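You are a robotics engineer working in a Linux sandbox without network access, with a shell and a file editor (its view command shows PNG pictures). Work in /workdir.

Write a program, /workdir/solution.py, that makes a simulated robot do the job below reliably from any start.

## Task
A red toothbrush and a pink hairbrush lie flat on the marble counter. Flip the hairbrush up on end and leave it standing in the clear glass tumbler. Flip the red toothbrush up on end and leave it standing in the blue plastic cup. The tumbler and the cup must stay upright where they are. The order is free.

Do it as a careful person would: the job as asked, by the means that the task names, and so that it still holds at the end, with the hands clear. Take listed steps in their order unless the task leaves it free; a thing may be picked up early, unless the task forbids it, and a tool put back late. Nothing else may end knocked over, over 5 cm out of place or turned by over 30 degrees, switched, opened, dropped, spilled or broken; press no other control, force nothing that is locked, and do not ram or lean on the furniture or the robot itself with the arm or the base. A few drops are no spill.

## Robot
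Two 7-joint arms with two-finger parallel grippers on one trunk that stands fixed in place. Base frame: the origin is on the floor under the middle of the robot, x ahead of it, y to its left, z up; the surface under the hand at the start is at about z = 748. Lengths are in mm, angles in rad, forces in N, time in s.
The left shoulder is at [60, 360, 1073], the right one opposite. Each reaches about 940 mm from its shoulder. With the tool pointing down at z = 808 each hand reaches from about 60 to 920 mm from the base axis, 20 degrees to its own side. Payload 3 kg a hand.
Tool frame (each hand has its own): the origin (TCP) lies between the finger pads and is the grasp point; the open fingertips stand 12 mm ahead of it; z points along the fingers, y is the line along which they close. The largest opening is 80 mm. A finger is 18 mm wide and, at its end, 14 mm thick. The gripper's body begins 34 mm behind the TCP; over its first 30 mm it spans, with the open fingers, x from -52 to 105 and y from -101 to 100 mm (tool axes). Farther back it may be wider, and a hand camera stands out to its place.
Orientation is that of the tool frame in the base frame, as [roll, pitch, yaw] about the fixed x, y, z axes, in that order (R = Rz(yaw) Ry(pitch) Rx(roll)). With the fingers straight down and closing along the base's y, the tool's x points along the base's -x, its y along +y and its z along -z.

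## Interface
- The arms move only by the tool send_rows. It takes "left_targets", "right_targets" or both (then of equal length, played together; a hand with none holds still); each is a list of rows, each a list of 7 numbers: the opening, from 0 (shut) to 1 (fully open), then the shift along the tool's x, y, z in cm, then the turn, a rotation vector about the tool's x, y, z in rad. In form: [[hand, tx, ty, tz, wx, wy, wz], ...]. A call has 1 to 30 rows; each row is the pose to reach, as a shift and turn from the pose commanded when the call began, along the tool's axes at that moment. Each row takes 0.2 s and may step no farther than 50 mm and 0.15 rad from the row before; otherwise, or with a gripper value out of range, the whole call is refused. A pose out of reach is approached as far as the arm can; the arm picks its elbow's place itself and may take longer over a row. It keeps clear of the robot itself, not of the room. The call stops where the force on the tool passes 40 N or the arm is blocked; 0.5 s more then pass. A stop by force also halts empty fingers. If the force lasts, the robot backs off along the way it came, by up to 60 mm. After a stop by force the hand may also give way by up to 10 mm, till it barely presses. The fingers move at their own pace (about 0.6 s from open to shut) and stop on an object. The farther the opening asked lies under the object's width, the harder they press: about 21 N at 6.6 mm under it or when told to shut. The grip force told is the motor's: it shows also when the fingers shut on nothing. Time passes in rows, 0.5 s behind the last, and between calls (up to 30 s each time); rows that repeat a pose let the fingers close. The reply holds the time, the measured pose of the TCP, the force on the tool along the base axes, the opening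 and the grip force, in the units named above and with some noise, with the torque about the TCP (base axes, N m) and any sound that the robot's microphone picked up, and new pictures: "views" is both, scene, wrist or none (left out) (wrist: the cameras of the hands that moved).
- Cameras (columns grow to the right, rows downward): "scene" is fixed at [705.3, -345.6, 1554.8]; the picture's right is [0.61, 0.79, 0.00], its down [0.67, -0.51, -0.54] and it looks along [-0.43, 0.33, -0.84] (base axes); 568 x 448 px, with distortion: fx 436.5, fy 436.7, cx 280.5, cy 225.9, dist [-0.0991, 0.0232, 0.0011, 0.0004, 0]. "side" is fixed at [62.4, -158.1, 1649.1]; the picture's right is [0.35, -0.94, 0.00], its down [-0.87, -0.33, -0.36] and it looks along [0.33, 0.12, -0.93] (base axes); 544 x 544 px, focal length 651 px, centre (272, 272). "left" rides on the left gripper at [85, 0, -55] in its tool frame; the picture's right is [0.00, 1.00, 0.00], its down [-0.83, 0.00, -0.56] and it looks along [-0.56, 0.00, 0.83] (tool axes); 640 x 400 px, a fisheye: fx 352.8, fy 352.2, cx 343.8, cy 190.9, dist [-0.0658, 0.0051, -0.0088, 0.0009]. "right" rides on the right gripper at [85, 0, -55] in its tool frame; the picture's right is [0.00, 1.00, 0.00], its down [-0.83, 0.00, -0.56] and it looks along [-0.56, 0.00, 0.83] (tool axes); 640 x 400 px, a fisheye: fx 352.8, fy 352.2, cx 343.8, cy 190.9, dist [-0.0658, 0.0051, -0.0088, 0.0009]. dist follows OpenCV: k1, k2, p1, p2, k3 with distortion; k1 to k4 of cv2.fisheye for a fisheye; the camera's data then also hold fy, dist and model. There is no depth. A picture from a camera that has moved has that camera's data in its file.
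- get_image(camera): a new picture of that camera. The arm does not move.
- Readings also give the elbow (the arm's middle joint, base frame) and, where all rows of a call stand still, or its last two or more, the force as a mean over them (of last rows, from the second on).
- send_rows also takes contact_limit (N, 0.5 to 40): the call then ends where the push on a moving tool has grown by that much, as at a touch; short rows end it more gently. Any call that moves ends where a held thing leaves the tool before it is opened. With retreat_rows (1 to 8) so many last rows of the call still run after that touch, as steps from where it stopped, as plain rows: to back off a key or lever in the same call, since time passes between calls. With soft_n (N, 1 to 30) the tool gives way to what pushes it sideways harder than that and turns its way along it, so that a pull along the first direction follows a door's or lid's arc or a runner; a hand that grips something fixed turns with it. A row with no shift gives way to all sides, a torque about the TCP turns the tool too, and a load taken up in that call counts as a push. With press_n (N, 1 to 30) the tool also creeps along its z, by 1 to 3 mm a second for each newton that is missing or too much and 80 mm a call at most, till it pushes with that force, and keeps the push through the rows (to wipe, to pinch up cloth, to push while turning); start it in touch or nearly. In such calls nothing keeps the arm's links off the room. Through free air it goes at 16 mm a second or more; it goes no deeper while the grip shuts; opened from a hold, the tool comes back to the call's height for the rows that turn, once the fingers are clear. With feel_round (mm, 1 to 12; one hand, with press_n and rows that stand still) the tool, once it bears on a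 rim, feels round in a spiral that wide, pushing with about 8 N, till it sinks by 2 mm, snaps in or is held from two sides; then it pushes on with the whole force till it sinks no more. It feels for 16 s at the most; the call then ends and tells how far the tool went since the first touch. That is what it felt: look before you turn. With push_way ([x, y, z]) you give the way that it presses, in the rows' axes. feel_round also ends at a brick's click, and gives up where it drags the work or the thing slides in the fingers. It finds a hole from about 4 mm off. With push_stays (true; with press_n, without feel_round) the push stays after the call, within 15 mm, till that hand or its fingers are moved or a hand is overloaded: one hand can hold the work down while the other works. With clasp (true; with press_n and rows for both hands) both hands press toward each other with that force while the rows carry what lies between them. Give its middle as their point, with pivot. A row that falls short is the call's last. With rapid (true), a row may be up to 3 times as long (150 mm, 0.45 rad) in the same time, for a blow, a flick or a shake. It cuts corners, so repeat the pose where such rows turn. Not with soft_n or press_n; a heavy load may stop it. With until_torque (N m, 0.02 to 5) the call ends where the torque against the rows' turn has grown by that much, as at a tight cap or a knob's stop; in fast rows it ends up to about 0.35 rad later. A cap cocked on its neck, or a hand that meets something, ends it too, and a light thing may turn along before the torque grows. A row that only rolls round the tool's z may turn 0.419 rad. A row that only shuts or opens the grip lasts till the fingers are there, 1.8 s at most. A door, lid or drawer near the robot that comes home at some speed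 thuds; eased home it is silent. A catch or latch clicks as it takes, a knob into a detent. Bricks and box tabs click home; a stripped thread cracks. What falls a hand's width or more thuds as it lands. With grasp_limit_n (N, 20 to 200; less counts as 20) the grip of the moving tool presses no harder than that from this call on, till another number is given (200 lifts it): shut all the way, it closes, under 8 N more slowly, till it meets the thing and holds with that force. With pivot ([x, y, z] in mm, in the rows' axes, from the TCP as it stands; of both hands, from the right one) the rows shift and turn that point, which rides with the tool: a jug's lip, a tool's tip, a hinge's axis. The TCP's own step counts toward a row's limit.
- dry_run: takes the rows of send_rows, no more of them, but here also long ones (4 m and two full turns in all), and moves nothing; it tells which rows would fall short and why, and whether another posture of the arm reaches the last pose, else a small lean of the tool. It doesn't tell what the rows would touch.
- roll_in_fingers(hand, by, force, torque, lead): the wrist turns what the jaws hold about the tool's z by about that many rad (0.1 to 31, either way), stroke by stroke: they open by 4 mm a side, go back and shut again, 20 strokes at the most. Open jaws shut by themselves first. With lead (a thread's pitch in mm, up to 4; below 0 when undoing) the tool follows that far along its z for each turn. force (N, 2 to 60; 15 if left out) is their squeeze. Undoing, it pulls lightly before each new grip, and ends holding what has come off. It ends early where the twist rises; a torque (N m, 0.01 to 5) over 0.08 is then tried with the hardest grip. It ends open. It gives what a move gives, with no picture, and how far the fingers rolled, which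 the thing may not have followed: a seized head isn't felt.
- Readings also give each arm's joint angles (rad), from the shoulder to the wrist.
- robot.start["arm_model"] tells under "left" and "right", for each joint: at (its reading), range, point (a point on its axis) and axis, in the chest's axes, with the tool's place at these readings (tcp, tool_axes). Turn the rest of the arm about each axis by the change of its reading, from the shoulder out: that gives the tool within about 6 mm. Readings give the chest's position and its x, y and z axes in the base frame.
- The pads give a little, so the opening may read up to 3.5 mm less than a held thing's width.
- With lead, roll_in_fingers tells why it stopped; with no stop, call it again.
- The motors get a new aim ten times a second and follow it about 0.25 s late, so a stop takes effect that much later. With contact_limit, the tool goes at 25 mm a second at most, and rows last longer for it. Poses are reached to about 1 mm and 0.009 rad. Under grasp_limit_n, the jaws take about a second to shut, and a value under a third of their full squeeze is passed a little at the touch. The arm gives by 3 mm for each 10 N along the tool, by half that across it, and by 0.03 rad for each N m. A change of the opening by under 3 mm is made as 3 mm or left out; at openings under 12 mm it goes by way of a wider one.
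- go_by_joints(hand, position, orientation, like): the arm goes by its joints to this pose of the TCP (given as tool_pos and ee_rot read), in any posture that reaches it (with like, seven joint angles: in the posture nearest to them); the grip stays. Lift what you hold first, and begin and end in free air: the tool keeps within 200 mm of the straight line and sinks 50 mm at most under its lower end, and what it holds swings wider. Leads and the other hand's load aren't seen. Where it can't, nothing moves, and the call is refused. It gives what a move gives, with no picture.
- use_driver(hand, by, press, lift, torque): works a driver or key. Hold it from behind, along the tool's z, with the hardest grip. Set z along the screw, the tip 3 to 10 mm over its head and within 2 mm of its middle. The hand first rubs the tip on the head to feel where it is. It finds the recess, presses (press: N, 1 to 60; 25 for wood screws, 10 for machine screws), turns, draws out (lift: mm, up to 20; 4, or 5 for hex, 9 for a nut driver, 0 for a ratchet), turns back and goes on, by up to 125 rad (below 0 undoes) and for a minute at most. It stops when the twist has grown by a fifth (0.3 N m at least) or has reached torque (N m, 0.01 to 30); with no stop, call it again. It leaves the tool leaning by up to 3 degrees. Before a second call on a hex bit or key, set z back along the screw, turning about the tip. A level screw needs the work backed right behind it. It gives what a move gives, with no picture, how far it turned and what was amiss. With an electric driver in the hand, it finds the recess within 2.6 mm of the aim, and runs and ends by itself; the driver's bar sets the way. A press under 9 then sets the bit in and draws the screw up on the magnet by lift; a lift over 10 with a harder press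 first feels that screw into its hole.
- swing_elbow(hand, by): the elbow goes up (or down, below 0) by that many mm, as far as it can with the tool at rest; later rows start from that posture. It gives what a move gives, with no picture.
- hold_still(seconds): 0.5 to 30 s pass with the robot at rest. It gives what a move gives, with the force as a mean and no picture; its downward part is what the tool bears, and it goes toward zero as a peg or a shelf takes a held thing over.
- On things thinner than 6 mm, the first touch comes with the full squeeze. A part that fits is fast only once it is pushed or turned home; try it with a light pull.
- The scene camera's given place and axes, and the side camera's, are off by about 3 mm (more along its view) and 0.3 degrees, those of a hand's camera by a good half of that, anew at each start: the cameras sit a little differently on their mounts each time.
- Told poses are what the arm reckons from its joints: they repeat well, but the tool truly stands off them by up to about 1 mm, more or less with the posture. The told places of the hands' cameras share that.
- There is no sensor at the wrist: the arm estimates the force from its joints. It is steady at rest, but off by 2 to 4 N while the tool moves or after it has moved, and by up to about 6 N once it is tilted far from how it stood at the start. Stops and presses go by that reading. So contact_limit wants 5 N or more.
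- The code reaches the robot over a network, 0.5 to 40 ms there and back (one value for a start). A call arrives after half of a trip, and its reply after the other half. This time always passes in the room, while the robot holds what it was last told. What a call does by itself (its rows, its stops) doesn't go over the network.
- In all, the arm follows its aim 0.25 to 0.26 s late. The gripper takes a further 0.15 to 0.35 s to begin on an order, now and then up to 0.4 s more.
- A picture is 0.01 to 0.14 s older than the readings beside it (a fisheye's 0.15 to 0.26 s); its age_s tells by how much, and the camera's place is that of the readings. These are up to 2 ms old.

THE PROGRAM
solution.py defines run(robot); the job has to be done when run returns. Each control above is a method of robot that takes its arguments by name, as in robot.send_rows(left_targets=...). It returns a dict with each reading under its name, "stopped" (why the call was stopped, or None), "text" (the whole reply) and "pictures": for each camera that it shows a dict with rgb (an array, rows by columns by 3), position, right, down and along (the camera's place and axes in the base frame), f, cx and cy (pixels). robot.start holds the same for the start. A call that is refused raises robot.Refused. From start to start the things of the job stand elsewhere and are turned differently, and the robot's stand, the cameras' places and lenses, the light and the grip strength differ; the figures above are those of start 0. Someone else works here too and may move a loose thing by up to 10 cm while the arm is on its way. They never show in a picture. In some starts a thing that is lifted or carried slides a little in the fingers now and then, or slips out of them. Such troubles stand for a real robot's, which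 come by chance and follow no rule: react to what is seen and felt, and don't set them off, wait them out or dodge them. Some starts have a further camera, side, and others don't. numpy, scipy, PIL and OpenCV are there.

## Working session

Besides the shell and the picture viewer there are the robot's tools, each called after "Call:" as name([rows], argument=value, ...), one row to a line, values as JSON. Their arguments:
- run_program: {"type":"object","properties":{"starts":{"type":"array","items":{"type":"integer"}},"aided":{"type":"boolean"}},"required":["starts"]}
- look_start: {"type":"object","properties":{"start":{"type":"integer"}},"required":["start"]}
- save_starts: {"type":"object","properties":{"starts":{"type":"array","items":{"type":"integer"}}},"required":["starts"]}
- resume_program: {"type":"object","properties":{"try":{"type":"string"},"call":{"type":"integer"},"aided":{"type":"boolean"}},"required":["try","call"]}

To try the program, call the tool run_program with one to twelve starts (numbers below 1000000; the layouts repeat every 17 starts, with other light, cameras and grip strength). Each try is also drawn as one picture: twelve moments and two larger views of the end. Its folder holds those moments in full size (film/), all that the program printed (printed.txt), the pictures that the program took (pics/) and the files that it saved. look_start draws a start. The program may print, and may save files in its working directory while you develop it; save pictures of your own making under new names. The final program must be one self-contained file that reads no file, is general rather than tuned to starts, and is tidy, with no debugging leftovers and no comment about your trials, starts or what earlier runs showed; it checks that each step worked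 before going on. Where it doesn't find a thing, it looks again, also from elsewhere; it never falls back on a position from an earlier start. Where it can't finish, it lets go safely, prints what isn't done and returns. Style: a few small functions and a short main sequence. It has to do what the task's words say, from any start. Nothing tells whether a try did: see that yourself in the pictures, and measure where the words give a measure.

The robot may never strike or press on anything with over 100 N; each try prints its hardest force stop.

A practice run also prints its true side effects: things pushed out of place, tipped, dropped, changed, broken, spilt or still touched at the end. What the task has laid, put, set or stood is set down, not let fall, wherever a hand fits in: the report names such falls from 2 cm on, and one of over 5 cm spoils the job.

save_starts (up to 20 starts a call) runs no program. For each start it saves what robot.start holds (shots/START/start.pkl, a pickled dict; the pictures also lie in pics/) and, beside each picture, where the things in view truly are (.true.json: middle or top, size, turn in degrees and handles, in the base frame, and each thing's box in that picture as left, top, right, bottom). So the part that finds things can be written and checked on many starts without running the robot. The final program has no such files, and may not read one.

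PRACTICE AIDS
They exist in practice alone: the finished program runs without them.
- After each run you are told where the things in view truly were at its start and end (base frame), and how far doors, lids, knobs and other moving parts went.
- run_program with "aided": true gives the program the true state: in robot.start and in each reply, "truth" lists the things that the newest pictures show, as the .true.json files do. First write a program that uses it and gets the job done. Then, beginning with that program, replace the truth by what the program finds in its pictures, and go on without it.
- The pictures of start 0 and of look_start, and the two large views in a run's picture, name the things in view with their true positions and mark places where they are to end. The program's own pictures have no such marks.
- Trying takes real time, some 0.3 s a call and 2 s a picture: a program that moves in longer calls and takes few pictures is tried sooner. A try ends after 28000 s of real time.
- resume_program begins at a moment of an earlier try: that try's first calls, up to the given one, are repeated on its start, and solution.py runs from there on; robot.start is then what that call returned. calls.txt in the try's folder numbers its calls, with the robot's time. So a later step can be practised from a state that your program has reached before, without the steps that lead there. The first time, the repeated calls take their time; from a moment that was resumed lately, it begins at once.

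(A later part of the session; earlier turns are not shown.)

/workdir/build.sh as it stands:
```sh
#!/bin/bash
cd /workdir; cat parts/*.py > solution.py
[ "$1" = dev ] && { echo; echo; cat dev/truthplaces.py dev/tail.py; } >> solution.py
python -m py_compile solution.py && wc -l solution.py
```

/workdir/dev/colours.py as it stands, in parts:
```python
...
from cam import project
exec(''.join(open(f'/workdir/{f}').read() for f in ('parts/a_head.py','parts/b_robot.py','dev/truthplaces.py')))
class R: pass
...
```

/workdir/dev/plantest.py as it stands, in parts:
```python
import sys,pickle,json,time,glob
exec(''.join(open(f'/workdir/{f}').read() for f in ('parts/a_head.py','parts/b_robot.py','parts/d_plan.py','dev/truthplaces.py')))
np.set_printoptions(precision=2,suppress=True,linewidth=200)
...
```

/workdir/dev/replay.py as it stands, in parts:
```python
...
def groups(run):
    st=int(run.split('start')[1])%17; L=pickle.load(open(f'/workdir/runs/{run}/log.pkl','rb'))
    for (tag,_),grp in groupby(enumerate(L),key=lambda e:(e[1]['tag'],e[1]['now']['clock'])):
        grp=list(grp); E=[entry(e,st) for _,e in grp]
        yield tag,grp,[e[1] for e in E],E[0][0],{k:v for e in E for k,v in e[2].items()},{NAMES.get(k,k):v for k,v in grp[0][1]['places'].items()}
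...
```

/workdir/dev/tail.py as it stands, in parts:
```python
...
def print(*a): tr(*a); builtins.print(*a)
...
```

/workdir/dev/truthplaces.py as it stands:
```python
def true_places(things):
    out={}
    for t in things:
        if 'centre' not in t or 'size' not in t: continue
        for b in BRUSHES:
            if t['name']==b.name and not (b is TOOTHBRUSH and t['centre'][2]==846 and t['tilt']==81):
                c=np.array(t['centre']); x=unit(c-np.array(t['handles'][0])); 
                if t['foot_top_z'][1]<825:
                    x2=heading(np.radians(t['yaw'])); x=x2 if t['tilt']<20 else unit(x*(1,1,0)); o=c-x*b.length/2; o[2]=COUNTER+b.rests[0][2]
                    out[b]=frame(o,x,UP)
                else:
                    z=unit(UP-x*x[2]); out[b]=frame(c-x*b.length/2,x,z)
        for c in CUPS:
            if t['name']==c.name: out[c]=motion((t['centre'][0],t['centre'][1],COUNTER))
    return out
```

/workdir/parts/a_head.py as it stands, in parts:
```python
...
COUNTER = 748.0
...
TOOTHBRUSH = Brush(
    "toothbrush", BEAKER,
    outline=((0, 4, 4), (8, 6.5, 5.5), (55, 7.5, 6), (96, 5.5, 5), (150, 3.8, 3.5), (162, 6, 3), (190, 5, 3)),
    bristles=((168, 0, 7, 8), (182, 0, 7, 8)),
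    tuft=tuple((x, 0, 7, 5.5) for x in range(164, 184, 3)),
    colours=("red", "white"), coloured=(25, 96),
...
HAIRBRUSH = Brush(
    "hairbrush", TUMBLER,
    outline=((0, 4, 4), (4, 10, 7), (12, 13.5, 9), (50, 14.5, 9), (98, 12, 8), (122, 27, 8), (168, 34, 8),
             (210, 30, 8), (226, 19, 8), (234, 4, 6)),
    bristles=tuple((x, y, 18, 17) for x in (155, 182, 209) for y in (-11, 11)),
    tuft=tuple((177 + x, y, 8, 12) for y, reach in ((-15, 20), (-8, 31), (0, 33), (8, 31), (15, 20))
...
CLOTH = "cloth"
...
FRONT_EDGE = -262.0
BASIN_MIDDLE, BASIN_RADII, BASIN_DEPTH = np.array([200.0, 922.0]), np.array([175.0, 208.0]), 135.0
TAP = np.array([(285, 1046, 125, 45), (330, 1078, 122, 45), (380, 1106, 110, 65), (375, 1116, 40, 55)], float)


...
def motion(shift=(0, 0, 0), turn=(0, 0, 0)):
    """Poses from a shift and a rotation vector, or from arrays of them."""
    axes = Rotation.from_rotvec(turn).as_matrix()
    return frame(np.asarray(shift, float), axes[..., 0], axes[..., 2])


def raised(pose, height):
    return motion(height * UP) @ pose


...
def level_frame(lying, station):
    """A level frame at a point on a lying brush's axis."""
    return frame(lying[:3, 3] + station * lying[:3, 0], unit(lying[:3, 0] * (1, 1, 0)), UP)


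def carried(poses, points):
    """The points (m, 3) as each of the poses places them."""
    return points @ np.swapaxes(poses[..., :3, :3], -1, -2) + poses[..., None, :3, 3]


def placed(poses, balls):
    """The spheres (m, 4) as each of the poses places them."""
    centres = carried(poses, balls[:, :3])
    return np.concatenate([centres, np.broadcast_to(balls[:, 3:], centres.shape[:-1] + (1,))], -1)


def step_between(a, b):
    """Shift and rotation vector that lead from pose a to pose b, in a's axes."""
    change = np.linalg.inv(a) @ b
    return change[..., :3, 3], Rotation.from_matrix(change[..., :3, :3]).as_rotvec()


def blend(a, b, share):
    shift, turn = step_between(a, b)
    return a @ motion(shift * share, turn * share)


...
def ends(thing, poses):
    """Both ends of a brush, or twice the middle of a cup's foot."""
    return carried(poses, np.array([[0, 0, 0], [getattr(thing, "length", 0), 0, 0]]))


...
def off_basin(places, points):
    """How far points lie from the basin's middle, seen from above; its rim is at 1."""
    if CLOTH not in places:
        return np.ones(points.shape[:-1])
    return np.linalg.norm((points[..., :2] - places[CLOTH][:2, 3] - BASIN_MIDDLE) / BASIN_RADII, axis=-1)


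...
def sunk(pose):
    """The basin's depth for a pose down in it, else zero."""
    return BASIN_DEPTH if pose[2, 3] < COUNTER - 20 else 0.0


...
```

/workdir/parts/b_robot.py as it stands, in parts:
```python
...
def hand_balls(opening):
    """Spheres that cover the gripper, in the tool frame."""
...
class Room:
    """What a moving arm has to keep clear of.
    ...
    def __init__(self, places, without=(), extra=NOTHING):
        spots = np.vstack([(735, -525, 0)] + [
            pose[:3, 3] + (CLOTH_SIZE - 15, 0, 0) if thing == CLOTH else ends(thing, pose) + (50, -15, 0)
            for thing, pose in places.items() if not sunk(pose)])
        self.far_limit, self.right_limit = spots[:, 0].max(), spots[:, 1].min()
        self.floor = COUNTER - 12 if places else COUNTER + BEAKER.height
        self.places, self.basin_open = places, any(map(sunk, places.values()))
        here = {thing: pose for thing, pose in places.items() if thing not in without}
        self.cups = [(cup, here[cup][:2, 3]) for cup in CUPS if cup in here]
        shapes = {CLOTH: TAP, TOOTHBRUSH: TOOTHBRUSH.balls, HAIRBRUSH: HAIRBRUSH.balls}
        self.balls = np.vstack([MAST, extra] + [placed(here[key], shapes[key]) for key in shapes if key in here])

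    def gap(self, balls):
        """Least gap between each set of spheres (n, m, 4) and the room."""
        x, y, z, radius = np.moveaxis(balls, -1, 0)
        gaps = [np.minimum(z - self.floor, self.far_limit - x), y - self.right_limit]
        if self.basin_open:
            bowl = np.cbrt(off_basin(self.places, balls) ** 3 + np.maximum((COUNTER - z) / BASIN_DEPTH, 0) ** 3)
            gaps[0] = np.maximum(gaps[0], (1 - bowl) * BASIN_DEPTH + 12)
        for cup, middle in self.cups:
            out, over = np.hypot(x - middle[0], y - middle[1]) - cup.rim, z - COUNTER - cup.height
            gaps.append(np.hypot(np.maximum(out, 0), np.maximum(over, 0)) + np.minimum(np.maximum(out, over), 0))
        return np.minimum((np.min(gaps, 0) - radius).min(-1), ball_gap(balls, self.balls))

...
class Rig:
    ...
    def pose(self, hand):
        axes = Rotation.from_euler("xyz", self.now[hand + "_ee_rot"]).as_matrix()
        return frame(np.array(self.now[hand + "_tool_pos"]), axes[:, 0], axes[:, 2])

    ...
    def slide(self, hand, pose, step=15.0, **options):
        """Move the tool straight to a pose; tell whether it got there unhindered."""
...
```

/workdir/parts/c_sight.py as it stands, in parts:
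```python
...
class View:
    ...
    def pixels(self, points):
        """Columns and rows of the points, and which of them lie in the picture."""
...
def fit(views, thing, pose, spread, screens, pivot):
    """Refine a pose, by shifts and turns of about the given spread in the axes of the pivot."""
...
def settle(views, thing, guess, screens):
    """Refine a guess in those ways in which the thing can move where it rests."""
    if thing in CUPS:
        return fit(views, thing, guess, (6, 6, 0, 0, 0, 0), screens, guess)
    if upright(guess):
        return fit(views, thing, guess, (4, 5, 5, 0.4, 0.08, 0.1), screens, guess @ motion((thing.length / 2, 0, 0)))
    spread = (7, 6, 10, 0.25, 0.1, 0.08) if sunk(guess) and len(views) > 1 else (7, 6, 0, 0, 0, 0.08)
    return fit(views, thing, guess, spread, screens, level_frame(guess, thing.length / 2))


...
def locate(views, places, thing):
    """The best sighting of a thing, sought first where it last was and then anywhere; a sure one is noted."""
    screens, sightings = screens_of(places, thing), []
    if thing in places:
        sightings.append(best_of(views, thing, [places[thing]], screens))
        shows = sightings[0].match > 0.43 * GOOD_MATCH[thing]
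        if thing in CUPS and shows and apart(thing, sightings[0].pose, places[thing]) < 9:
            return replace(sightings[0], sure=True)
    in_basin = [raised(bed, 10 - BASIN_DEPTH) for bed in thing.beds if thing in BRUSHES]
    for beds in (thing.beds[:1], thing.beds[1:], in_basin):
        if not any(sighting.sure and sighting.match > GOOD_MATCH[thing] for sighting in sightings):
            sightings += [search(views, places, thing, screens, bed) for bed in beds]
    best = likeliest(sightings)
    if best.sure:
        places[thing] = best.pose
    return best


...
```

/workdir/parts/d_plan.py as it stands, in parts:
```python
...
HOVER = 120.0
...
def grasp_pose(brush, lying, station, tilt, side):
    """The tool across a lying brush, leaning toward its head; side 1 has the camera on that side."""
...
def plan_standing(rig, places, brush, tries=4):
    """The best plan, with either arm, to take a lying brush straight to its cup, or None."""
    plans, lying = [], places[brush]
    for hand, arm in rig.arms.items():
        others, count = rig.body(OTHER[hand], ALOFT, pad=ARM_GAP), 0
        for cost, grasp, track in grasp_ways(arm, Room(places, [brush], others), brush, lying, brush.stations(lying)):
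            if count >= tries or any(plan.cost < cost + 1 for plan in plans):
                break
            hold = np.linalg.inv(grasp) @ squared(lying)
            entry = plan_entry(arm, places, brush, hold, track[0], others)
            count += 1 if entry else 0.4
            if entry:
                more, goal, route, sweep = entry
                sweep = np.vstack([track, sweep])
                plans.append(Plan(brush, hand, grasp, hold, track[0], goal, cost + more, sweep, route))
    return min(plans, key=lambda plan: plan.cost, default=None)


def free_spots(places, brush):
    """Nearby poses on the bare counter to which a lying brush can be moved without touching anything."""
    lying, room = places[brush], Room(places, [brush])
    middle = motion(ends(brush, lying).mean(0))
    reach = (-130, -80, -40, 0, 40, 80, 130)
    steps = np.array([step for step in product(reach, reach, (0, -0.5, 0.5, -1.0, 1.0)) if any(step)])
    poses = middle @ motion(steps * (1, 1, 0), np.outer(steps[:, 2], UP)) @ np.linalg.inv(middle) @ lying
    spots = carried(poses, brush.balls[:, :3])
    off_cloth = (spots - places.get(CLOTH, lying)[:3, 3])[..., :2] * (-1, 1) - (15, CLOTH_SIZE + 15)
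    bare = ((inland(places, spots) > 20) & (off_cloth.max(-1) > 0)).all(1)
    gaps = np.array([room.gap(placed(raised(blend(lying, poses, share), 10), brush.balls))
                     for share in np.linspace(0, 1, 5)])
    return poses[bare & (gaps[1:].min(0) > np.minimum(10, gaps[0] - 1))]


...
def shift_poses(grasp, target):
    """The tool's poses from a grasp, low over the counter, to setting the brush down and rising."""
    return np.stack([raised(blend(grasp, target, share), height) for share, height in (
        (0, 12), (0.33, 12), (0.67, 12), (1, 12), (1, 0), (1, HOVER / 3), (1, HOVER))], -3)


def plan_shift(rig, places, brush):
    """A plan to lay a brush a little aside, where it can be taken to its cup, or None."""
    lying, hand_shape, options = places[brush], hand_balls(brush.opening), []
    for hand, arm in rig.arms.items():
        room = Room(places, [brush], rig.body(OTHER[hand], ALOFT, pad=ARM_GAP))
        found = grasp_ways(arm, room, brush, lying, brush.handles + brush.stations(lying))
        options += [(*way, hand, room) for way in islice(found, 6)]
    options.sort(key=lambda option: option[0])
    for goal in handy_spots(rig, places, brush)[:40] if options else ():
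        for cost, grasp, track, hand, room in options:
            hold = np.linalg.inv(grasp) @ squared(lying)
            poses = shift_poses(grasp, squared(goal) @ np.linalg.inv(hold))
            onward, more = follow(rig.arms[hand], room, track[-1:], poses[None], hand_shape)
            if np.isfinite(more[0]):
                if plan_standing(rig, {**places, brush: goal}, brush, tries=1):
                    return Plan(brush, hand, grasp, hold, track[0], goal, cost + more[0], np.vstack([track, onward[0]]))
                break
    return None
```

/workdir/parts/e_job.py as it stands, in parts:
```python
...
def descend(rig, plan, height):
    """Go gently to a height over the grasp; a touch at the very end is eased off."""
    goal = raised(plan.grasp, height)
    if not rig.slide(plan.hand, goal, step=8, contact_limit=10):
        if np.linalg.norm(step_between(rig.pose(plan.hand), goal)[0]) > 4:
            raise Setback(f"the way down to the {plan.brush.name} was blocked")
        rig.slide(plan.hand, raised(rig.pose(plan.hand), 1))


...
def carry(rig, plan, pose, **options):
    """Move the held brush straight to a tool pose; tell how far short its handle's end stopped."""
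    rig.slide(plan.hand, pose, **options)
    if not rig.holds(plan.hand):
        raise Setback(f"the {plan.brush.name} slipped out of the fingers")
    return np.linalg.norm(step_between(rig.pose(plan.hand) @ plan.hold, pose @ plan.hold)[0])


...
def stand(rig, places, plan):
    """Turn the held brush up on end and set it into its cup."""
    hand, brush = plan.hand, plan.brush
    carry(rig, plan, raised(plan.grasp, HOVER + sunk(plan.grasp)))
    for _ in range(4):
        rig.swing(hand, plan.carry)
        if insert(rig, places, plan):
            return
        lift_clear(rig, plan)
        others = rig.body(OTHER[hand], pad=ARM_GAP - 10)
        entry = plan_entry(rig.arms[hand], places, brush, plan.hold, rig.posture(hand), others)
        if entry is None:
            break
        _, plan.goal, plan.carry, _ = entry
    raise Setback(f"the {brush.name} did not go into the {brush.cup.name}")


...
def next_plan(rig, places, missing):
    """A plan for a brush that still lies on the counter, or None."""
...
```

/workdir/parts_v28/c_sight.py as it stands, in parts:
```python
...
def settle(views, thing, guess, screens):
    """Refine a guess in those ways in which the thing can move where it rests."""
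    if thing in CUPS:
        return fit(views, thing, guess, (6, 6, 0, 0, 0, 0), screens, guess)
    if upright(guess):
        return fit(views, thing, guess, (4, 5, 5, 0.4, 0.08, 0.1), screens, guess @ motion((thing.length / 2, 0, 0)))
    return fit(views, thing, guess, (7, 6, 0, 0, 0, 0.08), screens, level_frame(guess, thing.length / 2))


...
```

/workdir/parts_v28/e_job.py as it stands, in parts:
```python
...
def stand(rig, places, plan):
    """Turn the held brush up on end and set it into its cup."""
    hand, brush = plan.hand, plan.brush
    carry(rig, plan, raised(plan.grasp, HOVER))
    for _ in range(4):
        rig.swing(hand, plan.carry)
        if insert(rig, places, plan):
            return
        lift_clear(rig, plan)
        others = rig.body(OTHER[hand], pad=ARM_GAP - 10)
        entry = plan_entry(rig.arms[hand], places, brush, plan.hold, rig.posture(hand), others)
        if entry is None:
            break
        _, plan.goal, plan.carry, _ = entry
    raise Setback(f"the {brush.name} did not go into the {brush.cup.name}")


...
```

```bash
cd /workdir && for s in 4 5 8 12; do echo == $s; sed -n '/LANDED/,$p' runs/031_start$s/trace.txt | grep -v "plast\|tooth\|survey tumbl" | cut -c1-210; done; grep -c "NO DROP" runs/031_start{9,13}/trace.txt
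```

```text
== 4
 122.9 LANDED {'name': 'hairbrush', 'centre': [724.0, 392.0, 626.0], 'size': [234.0, 68.0, 40.0], 'yaw': 74.0, 'tilt': 173, 'foot_top_z': [593.0, 659.0], 'handles': [[705.0, 323.0, 630.0]]}
 122.9 Setback: dropped for practice.
 129.8    let_go hairb OK n66 m0.93 e0.23 [675. 279. 649.] (array([0.3 , 0.95, 0.03]), 'roll 175') d437 err [ -18.   -0. -108.  -10.   -3. -101.]
 129.8    refused go_by_joints it found no way there; nothing moved
 129.8    refused go_by_joints it found no way there; nothing moved
 146.0    refused go_by_joints it found no way there; nothing moved
 155.5    survey hairb OK n2 m0.83 e0.18 [689. 279. 626.] (array([0.27, 0.96, 0.1 ]), 'roll 171') d27 err [  -4.   -0. -131.   -2.   -2. -107.]
 155.5 SURVEY missing [] cpu 1.8
 155.5 Not done: the hairbrush was not seen standing in the tumbler.
== 5
  71.9 LANDED {'name': 'hairbrush', 'centre': [707.0, 333.0, 637.0], 'size': [234.0, 68.0, 40.0], 'yaw': 78.0, 'tilt': 4, 'foot_top_z': [611.0, 663.0], 'handles': [[692.0, 264.0, 628.0]]}
  71.9 Setback: dropped for practice.
  79.0    let_go hairb OK n66 m0.80 e0.31 [669. 232. 660.] (array([ 0.3 ,  0.92, -0.24]), 'roll 7') d456 err [ -14.   13.  -97.    8.    0. -152.]
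  99.0    survey hairb OK n2 m0.82 e0.23 [664. 228. 655.] (array([ 0.31,  0.93, -0.19]), 'roll 11') d8 err [ -19.    9. -102.    6.   -2. -145.]
  99.0 SURVEY missing [] cpu 1.4
  99.0 Not done: the hairbrush was not seen standing in the tumbler.
== 8
 128.7 LANDED {'name': 'hairbrush', 'centre': [722.0, 382.0, 627.0], 'size': [234.0, 68.0, 40.0], 'yaw': 90.0, 'tilt': 174, 'foot_top_z': [595.0, 658.0], 'handles': [[723.0, 311.0, 632.0]]}
 128.7 Setback: dropped for practice.
 133.8    let_go hairb OK n66 m0.90 e0.32 [721. 262. 647.] (array([0.  , 1.  , 0.01]), 'roll 174') d525 err [  -3.   -3. -110.    1.   -3. -109.]
 155.4    survey hairb OK n2 m0.76 e0.13 [713. 267. 639.] (array([ 0.06,  1.  , -0.01]), 'roll 173') d14 err [ -10.    2. -118.    8.    1. -121.]
 155.4 SURVEY missing [] cpu 1.2
 155.4 Not done: the hairbrush was not seen standing in the tumbler.
== 12
  79.2 LANDED {'name': 'hairbrush', 'centre': [737.0, 364.0, 639.0], 'size': [234.0, 68.0, 40.0], 'yaw': 80.0, 'tilt': 8, 'foot_top_z': [607.0, 671.0], 'handles': [[723.0, 294.0, 633.0]]}
  79.2 Setback: dropped for practice.
  84.4    let_go hairb OK n65 m0.76 e0.33 [718. 247. 637.] (array([ 0.17,  0.99, -0.01]), 'roll 16') d428 err [   1.   -2. -120.   -1.   -1. -122.]
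 107.9    survey hairb OK n2 m0.76 e0.22 [713. 251. 643.] (array([ 0.2 ,  0.97, -0.09]), 'roll 17') d14 err [  -4.    2. -114.    3.   -1. -135.]
 107.9 SURVEY missing [] cpu 1.3
 107.9 PLAN hairbrush left stand cost 11.0 d 137 tilt -0 side 1 toward 36 cpu 2.0
 122.0  watcher at [   5. -394.  365.] cpu 0.3
 122.0    aim m0.90 d3 err [  -1.    1. -114.    3.   -1. -135.]
 131.2    aim m0.58 d6 err [   2.    6. -114.    3.    5. -135.]
 136.6  pick None w 60.4
 144.9    insert tumbl OK n1 m0.34 e0.03 [520. -13. 748.]  d4 err [5. 0.]
 144.9    held m0.53 e0.23 butt [  3.1   3.1 -18.8] deg [ 0.7 -5.5 -1.3] err [-2.  8. -7. 20.  9. -7.]
 151.5    insert tumbl OK n1 m0.31 e0.02 [520. -13. 748.]  d3 err [ 5. -0.]
 151.5    held m0.60 e0.27 butt [3.4 0.4 3.6] deg [-1.   1.9 -0.7] err [-6.  4. -3. 25. 12. -7.]
 155.4  insert True w 57.8
 161.2    let_go hairb OK n1 m0.81 e0.62 [501. -28. 761.] (array([0.41, 0.31, 0.86]), 'roll 11') d21 err [ 3. -1.  1. 15. 13. -9.]
 167.7    survey hairb OK n1 m0.79 e0.45 [498. -32. 759.] (array([0.44, 0.35, 0.83]), 'roll 10') d11 err [  0.  -5.  -1.  19.  18. -18.]
 167.7 SURVEY missing [] cpu 1.2
 167.7 Done: the hairbrush stands in the tumbler.
runs/031_start9/trace.txt:0
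runs/031_start13/trace.txt:0
```

```bash
cd /workdir && export OMP_NUM_THREADS=1 OPENBLAS_NUM_THREADS=1; cat > /tmp/b4.py <<'E'
exec(open('/workdir/dev/replay.py').read().split("if __name__")[0])
ims=[]
for run in sys.argv[1:]:
    for tag,grp,views,rig,pl,places in groups(run):
        T=[t for _,e in grp for t in (e['truth'] or []) if t['name']=='hairbrush']
        if tag!='survey' or len(views)<3 or not T or T[0]['centre'][2]>740: continue
        s=locate(views,places,HAIRBRUSH); b=HAIRBRUSH; ly=s.pose; print(run,'mid',(ends(b,ly).mean(0)-places[CLOTH][:3,3]).round())
        room=Room(places,[b]); hand=hand_balls(80)
        for st in (168,136,124,85,55):
            o=[]
            for tilt,side in product(b.tilts,(1,-1)):
                g=grasp_pose(b,ly,st,tilt,side); B=placed(np.stack([raised(g,h) for h in (255,128,64,0)]),hand)
                G=room.gap(B[:,:,None,:]); k=np.unravel_index(G.argmin(),G.shape); o.append('%.0f(h%d %s)'%(G.min(),k[0],hand[k[1],:3].round().astype(int).tolist()))
            print('  ',st,' '.join(o))
        v=[v for v,(_,e) in zip(views,grp) if e['cam']=='left'][0]
        im=np.clip(v.picture['rgb']*1.7,0,255).astype(np.uint8).copy(); a=np.linspace(0,6.283,80)
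        for dz,rho in ((0,1),(-70,0.95),(-110,0.77)):
            P=places[CLOTH][:3,3]+np.c_[BASIN_MIDDLE+rho*BASIN_RADII*np.c_[np.cos(a),np.sin(a)],np.full(80,dz)]; u,w,_=v.pixels(P)
            cv2.polylines(im,[np.c_[u,w].astype(np.int32)],True,(0,255,0) if dz==0 else (0,160,255),1)
        ims.append(im); break
cv2.imwrite('/tmp/b.png',np.vstack([np.hstack(ims[:2]),np.hstack(ims[2:4])])[...,::-1])
E
python /tmp/b4.py 031_start4 031_start5 031_start8 031_start12
```

```text
031_start4 mid [ 250.  916. -110.]
   168 -45(h1 [89, 0, -65]) -3(h1 [-41, 6, -68]) -32(h1 [89, 0, -65]) -16(h2 [0, 0, -140]) -47(h1 [89, 0, -65]) 7(h1 [-41, 6, -68])
   136 -24(h1 [89, 0, -65]) 20(h3 [0, -47, 3]) -23(h1 [89, 0, -65]) 15(h2 [0, 0, -140]) -17(h1 [89, 0, -65]) 19(h3 [0, -47, 3])
   124 -13(h1 [89, 0, -65]) 19(h3 [0, -47, 3]) -14(h1 [89, 0, -65]) 19(h3 [0, -47, 3]) -5(h1 [89, 0, -65]) 19(h3 [0, -47, 3])
   85 17(h3 [0, 47, 3]) 17(h3 [0, -47, 3]) 17(h3 [0, 47, 3]) 17(h3 [0, -47, 3]) 16(h3 [0, 47, 3]) 16(h3 [0, -47, 3])
   55 12(h3 [0, 47, 3]) 12(h3 [0, -47, 3]) 12(h3 [0, 47, 3]) 12(h3 [0, -47, 3]) 12(h3 [0, 47, 3]) 9(h3 [89, 0, -65])
031_start5 mid [ 233.  913. -114.]
   168 -28(h1 [0, 0, -140]) -28(h1 [0, 0, -140]) -49(h1 [0, 0, -140]) -49(h1 [0, 0, -140]) -12(h1 [89, 0, -65]) -7(h1 [0, 0, -140])
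   136 -1(h1 [89, 0, -65]) 4(h1 [0, 0, -140]) -18(h1 [0, 0, -140]) -18(h1 [0, 0, -140]) -9(h1 [89, 0, -65]) 16(h3 [0, -47, 3])
   124 2(h1 [89, 0, -65]) 15(h1 [0, 0, -140]) -7(h0 [89, 0, -65]) -6(h1 [0, 0, -140]) -3(h1 [89, 0, -65]) 18(h3 [0, -47, 3])
   85 23(h1 [89, 0, -65]) 25(h3 [0, -47, 3]) 22(h0 [89, 0, -65]) 24(h3 [0, -47, 3]) 24(h1 [89, 0, -65]) 25(h3 [0, -47, 3])
   55 27(h3 [0, 47, 3]) 27(h3 [0, -47, 3]) 27(h3 [0, 47, 3]) 27(h3 [0, -47, 3]) 27(h3 [0, 47, 3]) 27(h3 [0, -47, 3])
031_start8 mid [ 250.  905. -110.]
   168 -21(h1 [89, 0, -65]) 0(h2 [0, 0, -140]) -18(h2 [0, 0, -140]) -18(h2 [0, 0, -140]) -28(h1 [89, 0, -65]) 11(h1 [-41, -6, -68])
   136 -10(h1 [89, 0, -65]) 18(h3 [0, -47, 3]) -5(h1 [89, 0, -65]) 11(h2 [0, 0, -140]) -9(h1 [89, 0, -65]) 18(h3 [0, -47, 3])
   124 -2(h1 [89, 0, -65]) 19(h3 [0, -47, 3]) 0(h1 [89, 0, -65]) 18(h3 [0, -47, 3]) 1(h1 [89, 0, -65]) 18(h3 [0, -47, 3])
   85 17(h3 [0, 47, 3]) 17(h3 [0, -47, 3]) 17(h3 [0, 47, 3]) 17(h3 [0, -47, 3]) 15(h3 [-10, 93, -43]) 15(h3 [10, -93, -43])
   55 11(h3 [-10, 93, -43]) 11(h3 [10, -93, -43]) 13(h3 [-10, 93, -43]) 13(h3 [10, -93, -43]) 8(h3 [-10, 93, -43]) 3(h3 [89, 0, -65])
031_start12 mid [ 215.  893. -116.]
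   168 2(h1 [89, 0, -65]) 13(h1 [0, 0, -140]) -6(h1 [0, 0, -140]) -6(h1 [0, 0, -140]) -4(h1 [89, 0, -65]) 16(h3 [0, -47, 3])
   136 14(h1 [89, 0, -65]) 19(h3 [0, -47, 3]) 16(h0 [89, 0, -65]) 19(h3 [0, -47, 3]) 14(h1 [89, 0, -65]) 19(h3 [0, -47, 3])
   124 20(h3 [0, 47, 3]) 20(h3 [0, -47, 3]) 20(h3 [0, 47, 3]) 20(h3 [0, -47, 3]) 20(h3 [0, 47, 3]) 20(h3 [0, -47, 3])
   85 21(h3 [0, 47, 3]) 21(h3 [0, -47, 3]) 21(h3 [0, 47, 3]) 21(h3 [0, -47, 3]) 21(h3 [0, 47, 3]) 21(h3 [0, -47, 3])
   55 19(h3 [0, 47, 3]) 13(h3 [89, 0, -65]) 19(h3 [0, 47, 3]) 19(h3 [0, -47, 3]) 19(h3 [0, 47, 3]) 5(h3 [89, 0, -65])
```

View /tmp/b.png

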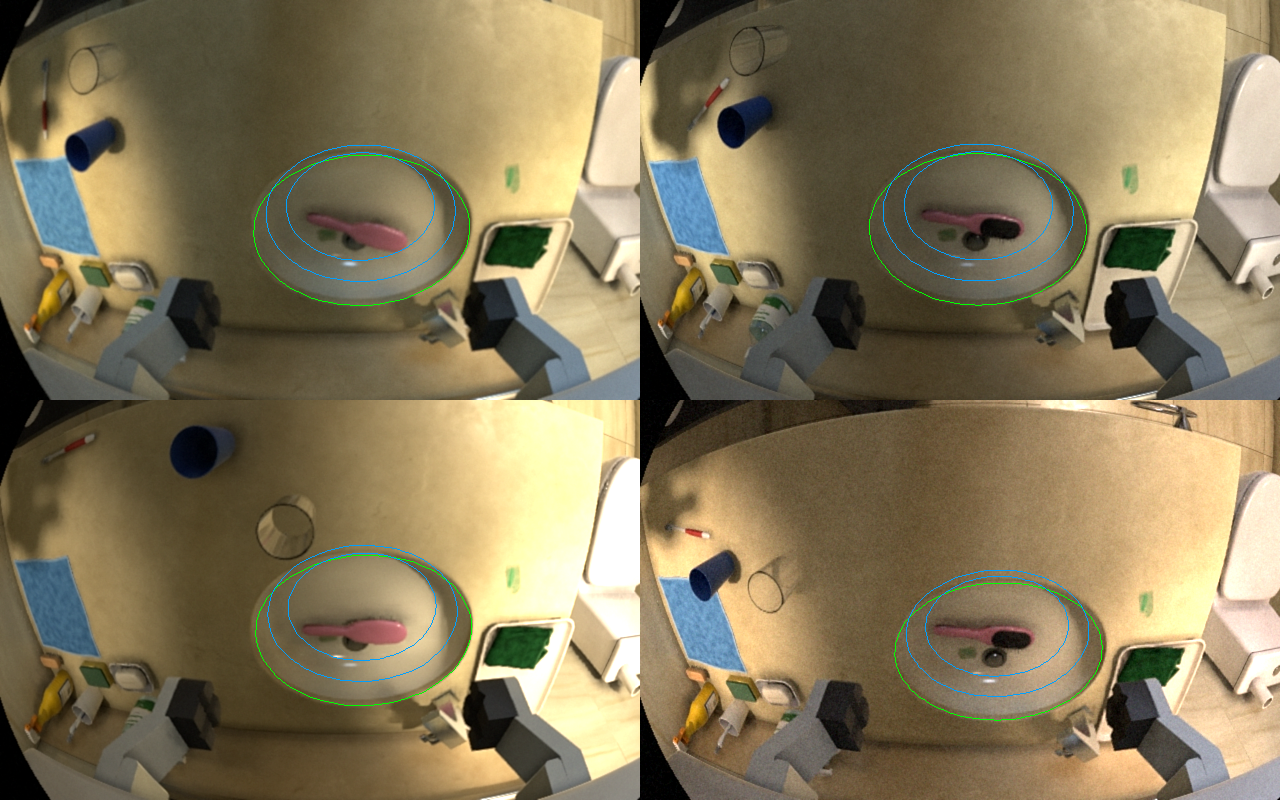

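```bash
cd /workdir && python - <<'E'
def sub(p,a,b):
    s=open(p).read(); assert s.count(a)==1,(p,a,s.count(a)); open(p,'w').write(s.replace(a,b))
A,B,C,D,E=['parts/'+n for n in ('a_head.py','b_robot.py','c_sight.py','d_plan.py','e_job.py')]
sub(A,'''np.array([175.0, 208.0]), 135.0
TAP = np.array([(285, 1046, 125, 45), (330, 1078, 122, 45), (380, 1106, 110, 65), (375, 1116, 40, 55)], float)
''','''np.array([175.0, 208.0]), 140.0
TAP_AND_DRAIN = np.array([(285, 1046, 125, 45), (330, 1078, 122, 45), (380, 1106, 110, 65), (375, 1116, 40, 55),
                          (296, 909, -150, 25)], float)
''')
sub(B,"{CLOTH: TAP,","{CLOTH: TAP_AND_DRAIN,")
sub(B,'''            bowl = np.cbrt(off_basin(self.places, balls) ** 3 + np.maximum((COUNTER - z) / BASIN_DEPTH, 0) ** 3)
            gaps[0] = np.maximum(gaps[0], (1 - bowl) * BASIN_DEPTH + 12)
''','''            across, down = off_basin(self.places, balls) * BASIN_RADII.min(), np.maximum(COUNTER - z, 0)
            gaps[0] = np.maximum(gaps[0], BASIN_RADII.min() - np.cbrt(across ** 3 + down ** 3))
''')
sub(C,'''    spread = (7, 6, 10, 0.25, 0.1, 0.08) if sunk(guess) and len(views) > 1 else (7, 6, 0, 0, 0, 0.08)
    return fit(views, thing, guess, spread, screens, level_frame(guess, thing.length / 2))
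''','''    return fit(views, thing, guess, (7, 6, 0, 0, 0, 0.08), screens, level_frame(guess, thing.length / 2))
''')
sub(C,"raised(bed, 10 - BASIN_DEPTH)","raised(bed, -BASIN_DEPTH)")
sub(D,'''    lying, room = places[brush], Room(places, [brush])
    middle = motion(ends(brush, lying).mean(0))
''','''    lying, room = raised(places[brush], sunk(places[brush])), Room(places, [brush])
    middle = motion(ends(brush, lying).mean(0))
    ashore = (-1.8 * BASIN_RADII[0] if sunk(places[brush]) else 0, 0, 0)
''')
sub(D,"motion(steps * (1, 1, 0), np.outer","motion(steps * (1, 1, 0) + ashore, np.outer")
sub(D,'''    """The tool's poses from a grasp, low over the counter, to setting the brush down and rising."""
    return np.stack([raised(blend(grasp, target, share), height) for share, height in (
        (0, 12), (0.33, 12), (0.67, 12), (1, 12), (1, 0), (1, HOVER / 3), (1, HOVER))], -3)
''','''    """The tool's poses from a grasp, low over the counter, to setting the brush down and rising."""
    lift = HOVER / 2 if sunk(grasp) else 12
    return np.stack([raised(blend(raised(grasp, sunk(grasp)), target, share), height) for share, height in (
        (0, lift), (0.33, lift), (0.67, lift), (1, lift), (1, 0), (1, HOVER / 3), (1, HOVER))], -3)
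''')
sub(D,'''    """A plan to lay a brush a little aside, where it can be taken to its cup, or None."""''','''    """A plan to lay a brush a little aside, or out of the basin, where it can be taken to its cup; or None."""''')
sub(D,'''    plans, lying = [], places[brush]
''','''    plans, lying = [], places[brush]
    if sunk(lying):
        return None
''')
sub(E,'''    carry(rig, plan, raised(plan.grasp, HOVER + sunk(plan.grasp)))
''','''    carry(rig, plan, raised(plan.grasp, HOVER))
''')
sub(E,'''    """Go gently to a height over the grasp; a touch at the very end is eased off."""
    goal = raised(plan.grasp, height)
    if not rig.slide(plan.hand, goal, step=8, contact_limit=10):
        if np.linalg.norm(step_between(rig.pose(plan.hand), goal)[0]) > 4:
''','''    """Go gently to a height over the grasp; a touch at the very end, or on the basin's floor, is eased off."""
    goal = raised(plan.grasp, height)
    if not rig.slide(plan.hand, goal, step=8, contact_limit=10):
        if np.linalg.norm(step_between(rig.pose(plan.hand), goal)[0]) > (25 if sunk(goal) else 4):
''')
E
export OMP_NUM_THREADS=1 OPENBLAS_NUM_THREADS=1; cat > /tmp/b3.py <<'E'
exec(open('/workdir/dev/replay.py').read().split("if __name__")[0])
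for run in sys.argv[1:]:
    for tag,grp,views,rig,pl,places in groups(run):
        T=[t for _,e in grp for t in (e['truth'] or []) if t['name']=='hairbrush']
        if tag!='survey' or len(views)<3 or not T or T[0]['centre'][2]>740: continue
        places.pop(HAIRBRUSH,None)
        t0=time.time(); s=locate(views,places,HAIRBRUSH); t=T[0]
        print(run,len(views),'sure',s.sure,'m%.2f e%.2f'%(s.match,s.evidence),'t%.0f'%(time.time()-t0),'centre',carried(s.pose,np.array([[117,0,11.]]))[0].round(),t['centre'],'handle',carried(s.pose,np.array([[47,0,0.]]))[0].round(),t['handles'],'roll %.0f'%np.degrees(np.arctan2(*s.pose[2,1:3])),t['tilt'])
        t0=time.time(); p=next_plan(rig,places,[TOOTHBRUSH])
        if p: H=np.linalg.inv(p.hold); print('  plan',p.hand,'%.1f d%.0f tilt %.0f side %d'%(p.cost,H[0,3],np.degrees(np.arcsin(-H[0,2])),np.sign(H[0,0])),p.grasp[:3,3],'goal',ends(HAIRBRUSH,p.goal).round().ravel(),'t%.0f'%(time.time()-t0))
        else: print('  no plan')
        break
E
(python /tmp/b3.py 026_start106 023_start1 031_start4 > /tmp/a.txt & python /tmp/b3.py 031_start5 031_start8 031_start12 > /tmp/b.txt; wait); cat /tmp/a.txt /tmp/b.txt
```

```text
026_start106 4 sure True m0.66 e0.17 t22 centre [688. 397. 628.] [677.0, 397.0, 641.0] handle [625. 366. 617.] [[613.0, 366.0, 638.0]] roll 0 7
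  plan left 3.2 d87 tilt 8 side 1 [660.64 383.42 624.14] goal [385. 431. 757. 521. 622. 757.] t2
023_start1 4 sure True m0.71 e0.24 t23 centre [727. 360. 628.] [721.0, 355.0, 636.0] handle [760. 298. 617.] [[758.0, 296.0, 623.0]] roll 0 2
  plan left 8.8 d134 tilt -8 side 1 [718.47 374.88 624.14] goal [508. 177. 757. 396. 382. 757.] t3
031_start4 4 sure True m0.75 e0.16 t23 centre [721. 392. 627.] [724.0, 392.0, 626.0] handle [698. 326. 638.] [[705.0, 323.0, 630.0]] roll 180 173
  plan left 4.1 d85 tilt -0 side 1 [710.54 361.69 644.  ] goal [447. 412. 778. 526. 632. 778.] t2
031_start5 4 sure True m0.74 e0.19 t21 centre [713. 335. 628.] [707.0, 333.0, 637.0] handle [697. 267. 617.] [[692.0, 264.0, 628.0]] roll 0 4
  plan left 5.2 d85 tilt -0 side 1 [705.9  304.31 623.  ] goal [451. 352. 757. 506. 579. 757.] t2
031_start8 4 sure True m0.72 e0.13 t21 centre [732. 381. 629.] [722.0, 382.0, 627.0] handle [725. 311. 626.] [[723.0, 311.0, 632.0]] roll 116 174
  plan left 6.5 d84 tilt 0 side 1 [723.16 347.18 636.27] goal [451. 394. 760. 442. 626. 789.] t1
031_start12 4 sure True m0.64 e0.17 t22 centre [749. 366. 628.] [737.0, 364.0, 639.0] handle [735. 297. 617.] [[723.0, 294.0, 633.0]] roll 0 8
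  plan left 3.8 d85 tilt -0 side 1 [742.87 334.6  623.  ] goal [491. 381. 757. 538. 611. 757.] t2
```

```bash
cd /workdir && ./build.sh dev; for s in 4:129.8 5:79.0 8:133.8 12:84.4; do grep " ${s#*:} s get" runs/031_start${s%:*}/calls.txt | tail -1; done
```

```text
1323 solution.py
81 129.8 s get_image
45 79.0 s get_image
54 84.4 s get_image
```

Call:
resume_program(try="031_start4", call=81, aided=true)

```text
start 4: the program ran to its end; ended at 333 s after 125 calls; force stops 0; side effects: none; picture: runs/032_start4/film.png
truly, at the start (base frame, mm): hairbrush middle [335.0, 391.0, 768.0], turned 84.0 degrees; tumbler top [296.0, -56.0, 760.0], turned 38.0 degrees; toothbrush middle [334.0, -291.0, 756.0], turned 165.0 degrees; beaker top [434.0, -102.0, 752.0], turned 39.0 degrees; plastic cup middle [434.0, -102.0, 798.0], turned 39.0 degrees; tumbler middle [296.0, -56.0, 794.0], turned 38.0 degrees; blue cloth middle [609.0, -384.0, 749.0], its own corners [[462.0, -529.0, 749.0], [743.0, -531.0, 749.0], [751.0, -248.0, 749.0], [469.0, -245.0, 749.0]], 100% lying open; top vanity drawer middle [498.0, -233.0, 653.0], slid to 0.0 (shut 0.0, open 575.0); bar of soap middle [785.0, -150.0, 772.0], turned -81.0 degrees; soap dish middle [785.0, -150.0, 760.0], turned -85.0 degrees; sponge middle [798.0, -287.0, 764.0]; lid middle [895.0, -135.0, 949.0], turned -80.0 degrees; mouthwash bottle middle [895.0, -135.0, 854.0], turned -80.0 degrees; spray bottle trigger middle [833.0, -467.0, 973.0], turned to -0.0 degrees (shut 0.0, open 20.0); toothbrush middle [875.0, -336.0, 846.0], turned 134.0 degrees; soap pump bottle pump middle [897.0, -11.0, 906.0], slid to -0.0 (shut 0.0, open 13.0)
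truly, at the end (base frame, mm): hairbrush middle [341.0, -43.0, 853.0], turned 22.0 degrees; tumbler top [296.0, -56.0, 760.0], turned 38.0 degrees; toothbrush middle [419.0, -113.0, 838.0], turned -140.0 degrees; beaker top [434.0, -102.0, 752.0], turned 39.0 degrees; socket switch middle [620.0, -535.0, 1147.0], turned to -7.0 degrees (shut -7.0, open 7.0)
truly, parts that move: top vanity drawer slides from 0 (shut) to 575 (open) mm: 0 at the start, 0 to 0 on the way, 0 at the end; spray bottle trigger turns from 0 (shut) to 20 (open) degrees: -0 at the start, -0 to -0 on the way, -0 at the end; soap pump bottle pump slides from 0 (shut) to 13 (open) mm: -0 at the start, -0 to -0 on the way, -0 at the end; towel ring turns from 0 (shut) to 100 (open) degrees: 0 at the start, 0 to 0 on the way, 0 at the end; second vanity drawer slides from 0 (shut) to 575 (open) mm: 0 at the start, 0 to 0 on the way, 0 at the end; pop-up drain stopper slides from 0 (shut) to 10 (open) mm: -0 at the start, -0 to -0 on the way, -0 at the end; tap lever turns from 0 (shut) to 40 (open) degrees: -0 at the start, -0 to -0 on the way, -0 at the end; tap temperature dial turns from 0 (shut) to 90 (open) degrees: 0 at the start, 0 to 0 on the way, 0 at the end
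resumed; keys ['chest position', 'chest axes', 'taken', 'truth', 'pictures', 'arm_model']
Done: the toothbrush stands in the plastic cup.
Done: the hairbrush stands in the tumbler.
```

Call:
resume_program(try="031_start5", call=45, aided=true)

```text
start 5: the program ran to its end; ended at 273 s after 113 calls; force stops 0; side effects: none; picture: runs/033_start5/film.png
truly, at the start (base frame, mm): hairbrush middle [434.0, 494.0, 768.0], turned 99.0 degrees; tumbler top [273.0, 0.0, 760.0], turned -13.0 degrees; toothbrush middle [358.0, -212.0, 756.0], turned -63.0 degrees; beaker top [391.0, -53.0, 752.0], turned -17.0 degrees; plastic cup middle [391.0, -53.0, 798.0], turned -17.0 degrees; bar of soap middle [785.0, -200.0, 772.0], turned -81.0 degrees; lid middle [895.0, -185.0, 949.0], turned -80.0 degrees; soap pump bottle pump middle [897.0, -61.0, 906.0], slid to -0.0 (shut 0.0, open 13.0); soap dish middle [785.0, -200.0, 760.0], turned -85.0 degrees; mouthwash bottle middle [895.0, -185.0, 854.0], turned -80.0 degrees; soap pump bottle middle [900.0, -70.0, 816.0], turned -75.0 degrees; sponge middle [798.0, -337.0, 764.0]; top vanity drawer middle [498.0, -283.0, 653.0], slid to 0.0 (shut 0.0, open 575.0); tap lever middle [848.0, 497.0, 844.0], turned to -0.0 degrees (shut 0.0, open 40.0); tumbler middle [273.0, 0.0, 794.0], turned -13.0 degrees; blue cloth middle [609.0, -434.0, 749.0], its own corners [[462.0, -579.0, 749.0], [743.0, -581.0, 749.0], [751.0, -298.0, 749.0], [469.0, -295.0, 749.0]], 100% lying open
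truly, at the end (base frame, mm): hairbrush middle [301.0, 8.0, 865.0], turned 16.0 degrees; tumbler top [273.0, 0.0, 760.0], turned -13.0 degrees; toothbrush middle [400.0, -37.0, 838.0], turned 54.0 degrees; beaker top [391.0, -53.0, 752.0], turned -17.0 degrees
truly, parts that move: soap pump bottle pump slides from 0 (shut) to 13 (open) mm: -0 at the start, -0 to -0 on the way, -0 at the end; top vanity drawer slides from 0 (shut) to 575 (open) mm: 0 at the start, 0 to 0 on the way, 0 at the end; tap lever turns from 0 (shut) to 40 (open) degrees: -0 at the start, -0 to -0 on the way, -0 at the end; towel ring turns from 0 (shut) to 100 (open) degrees: 0 at the start, 0 to 0 on the way, 0 at the end; tap temperature dial turns from 0 (shut) to 90 (open) degrees: 0 at the start, 0 to 0 on the way, 0 at the end; pop-up drain stopper slides from 0 (shut) to 10 (open) mm: -0 at the start, -0 to -0 on the way, -0 at the end; second vanity drawer slides from 0 (shut) to 575 (open) mm: 0 at the start, 0 to 0 on the way, 0 at the end; third vanity drawer slides from 0 (shut) to 575 (open) mm: 0 at the start, 0 to 0 on the way, 0 at the end
resumed; keys ['chest position', 'chest axes', 'taken', 'truth', 'pictures', 'arm_model']
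Done: the toothbrush stands in the plastic cup.
Done: the hairbrush stands in the tumbler.
```

Call:
resume_program(try="031_start12", call=54, aided=true)

```text
start 12: the program ran to its end; ended at 362 s after 178 calls; force stops 0; side effects: none; picture: runs/034_start12/film.png
truly, at the start (base frame, mm): hairbrush middle [424.0, 408.0, 768.0], turned 133.0 degrees; tumbler top [515.0, -13.0, 760.0], turned 147.0 degrees; toothbrush middle [404.0, -307.0, 756.0], turned -104.0 degrees; beaker top [494.0, -187.0, 752.0], turned -164.0 degrees; plastic cup middle [494.0, -187.0, 798.0], turned -164.0 degrees; tumbler middle [515.0, -13.0, 794.0], turned 147.0 degrees; blue cloth middle [659.0, -384.0, 749.0], its own corners [[512.0, -529.0, 749.0], [793.0, -531.0, 749.0], [801.0, -248.0, 749.0], [520.0, -245.0, 749.0]], 100% lying open; top vanity drawer middle [548.0, -233.0, 653.0], slid to 0.0 (shut 0.0, open 575.0); bar of soap middle [835.0, -150.0, 772.0], turned -81.0 degrees; soap dish middle [835.0, -150.0, 760.0], turned -85.0 degrees; sponge middle [848.0, -287.0, 764.0]; spray bottle trigger middle [883.0, -467.0, 973.0], turned to -0.0 degrees (shut 0.0, open 20.0); lid middle [945.0, -135.0, 949.0], turned -80.0 degrees; soap pump bottle pump middle [947.0, -10.0, 906.0], slid to -0.0 (shut 0.0, open 13.0)
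truly, at the end (base frame, mm): hairbrush middle [538.0, 4.0, 865.0], turned 36.0 degrees; tumbler top [515.0, -13.0, 760.0], turned 147.0 degrees; toothbrush middle [503.0, -203.0, 838.0], turned -64.0 degrees; beaker top [494.0, -187.0, 752.0], turned -164.0 degrees
truly, parts that move: top vanity drawer slides from 0 (shut) to 575 (open) mm: 0 at the start, 0 to 0 on the way, 0 at the end; spray bottle trigger turns from 0 (shut) to 20 (open) degrees: -0 at the start, -0 to -0 on the way, -0 at the end; soap pump bottle pump slides from 0 (shut) to 13 (open) mm: -0 at the start, -0 to -0 on the way, -0 at the end; towel ring turns from 0 (shut) to 100 (open) degrees: 0 at the start, 0 to 0 on the way, 0 at the end; tap lever turns from 0 (shut) to 40 (open) degrees: -0 at the start, -0 to -0 on the way, -0 at the end; tap temperature dial turns from 0 (shut) to 90 (open) degrees: 0 at the start, 0 to 0 on the way, 0 at the end; pop-up drain stopper slides from 0 (shut) to 10 (open) mm: -0 at the start, -0 to -0 on the way, -0 at the end; second vanity drawer slides from 0 (shut) to 575 (open) mm: 0 at the start, 0 to 0 on the way, 0 at the end
resumed; keys ['chest position', 'chest axes', 'taken', 'truth', 'pictures', 'arm_model']
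Setback: the toothbrush slipped out of the fingers.
Setback: the hairbrush slipped out of the fingers.
Done: the toothbrush stands in the plastic cup.
Done: the hairbrush stands in the tumbler.
```

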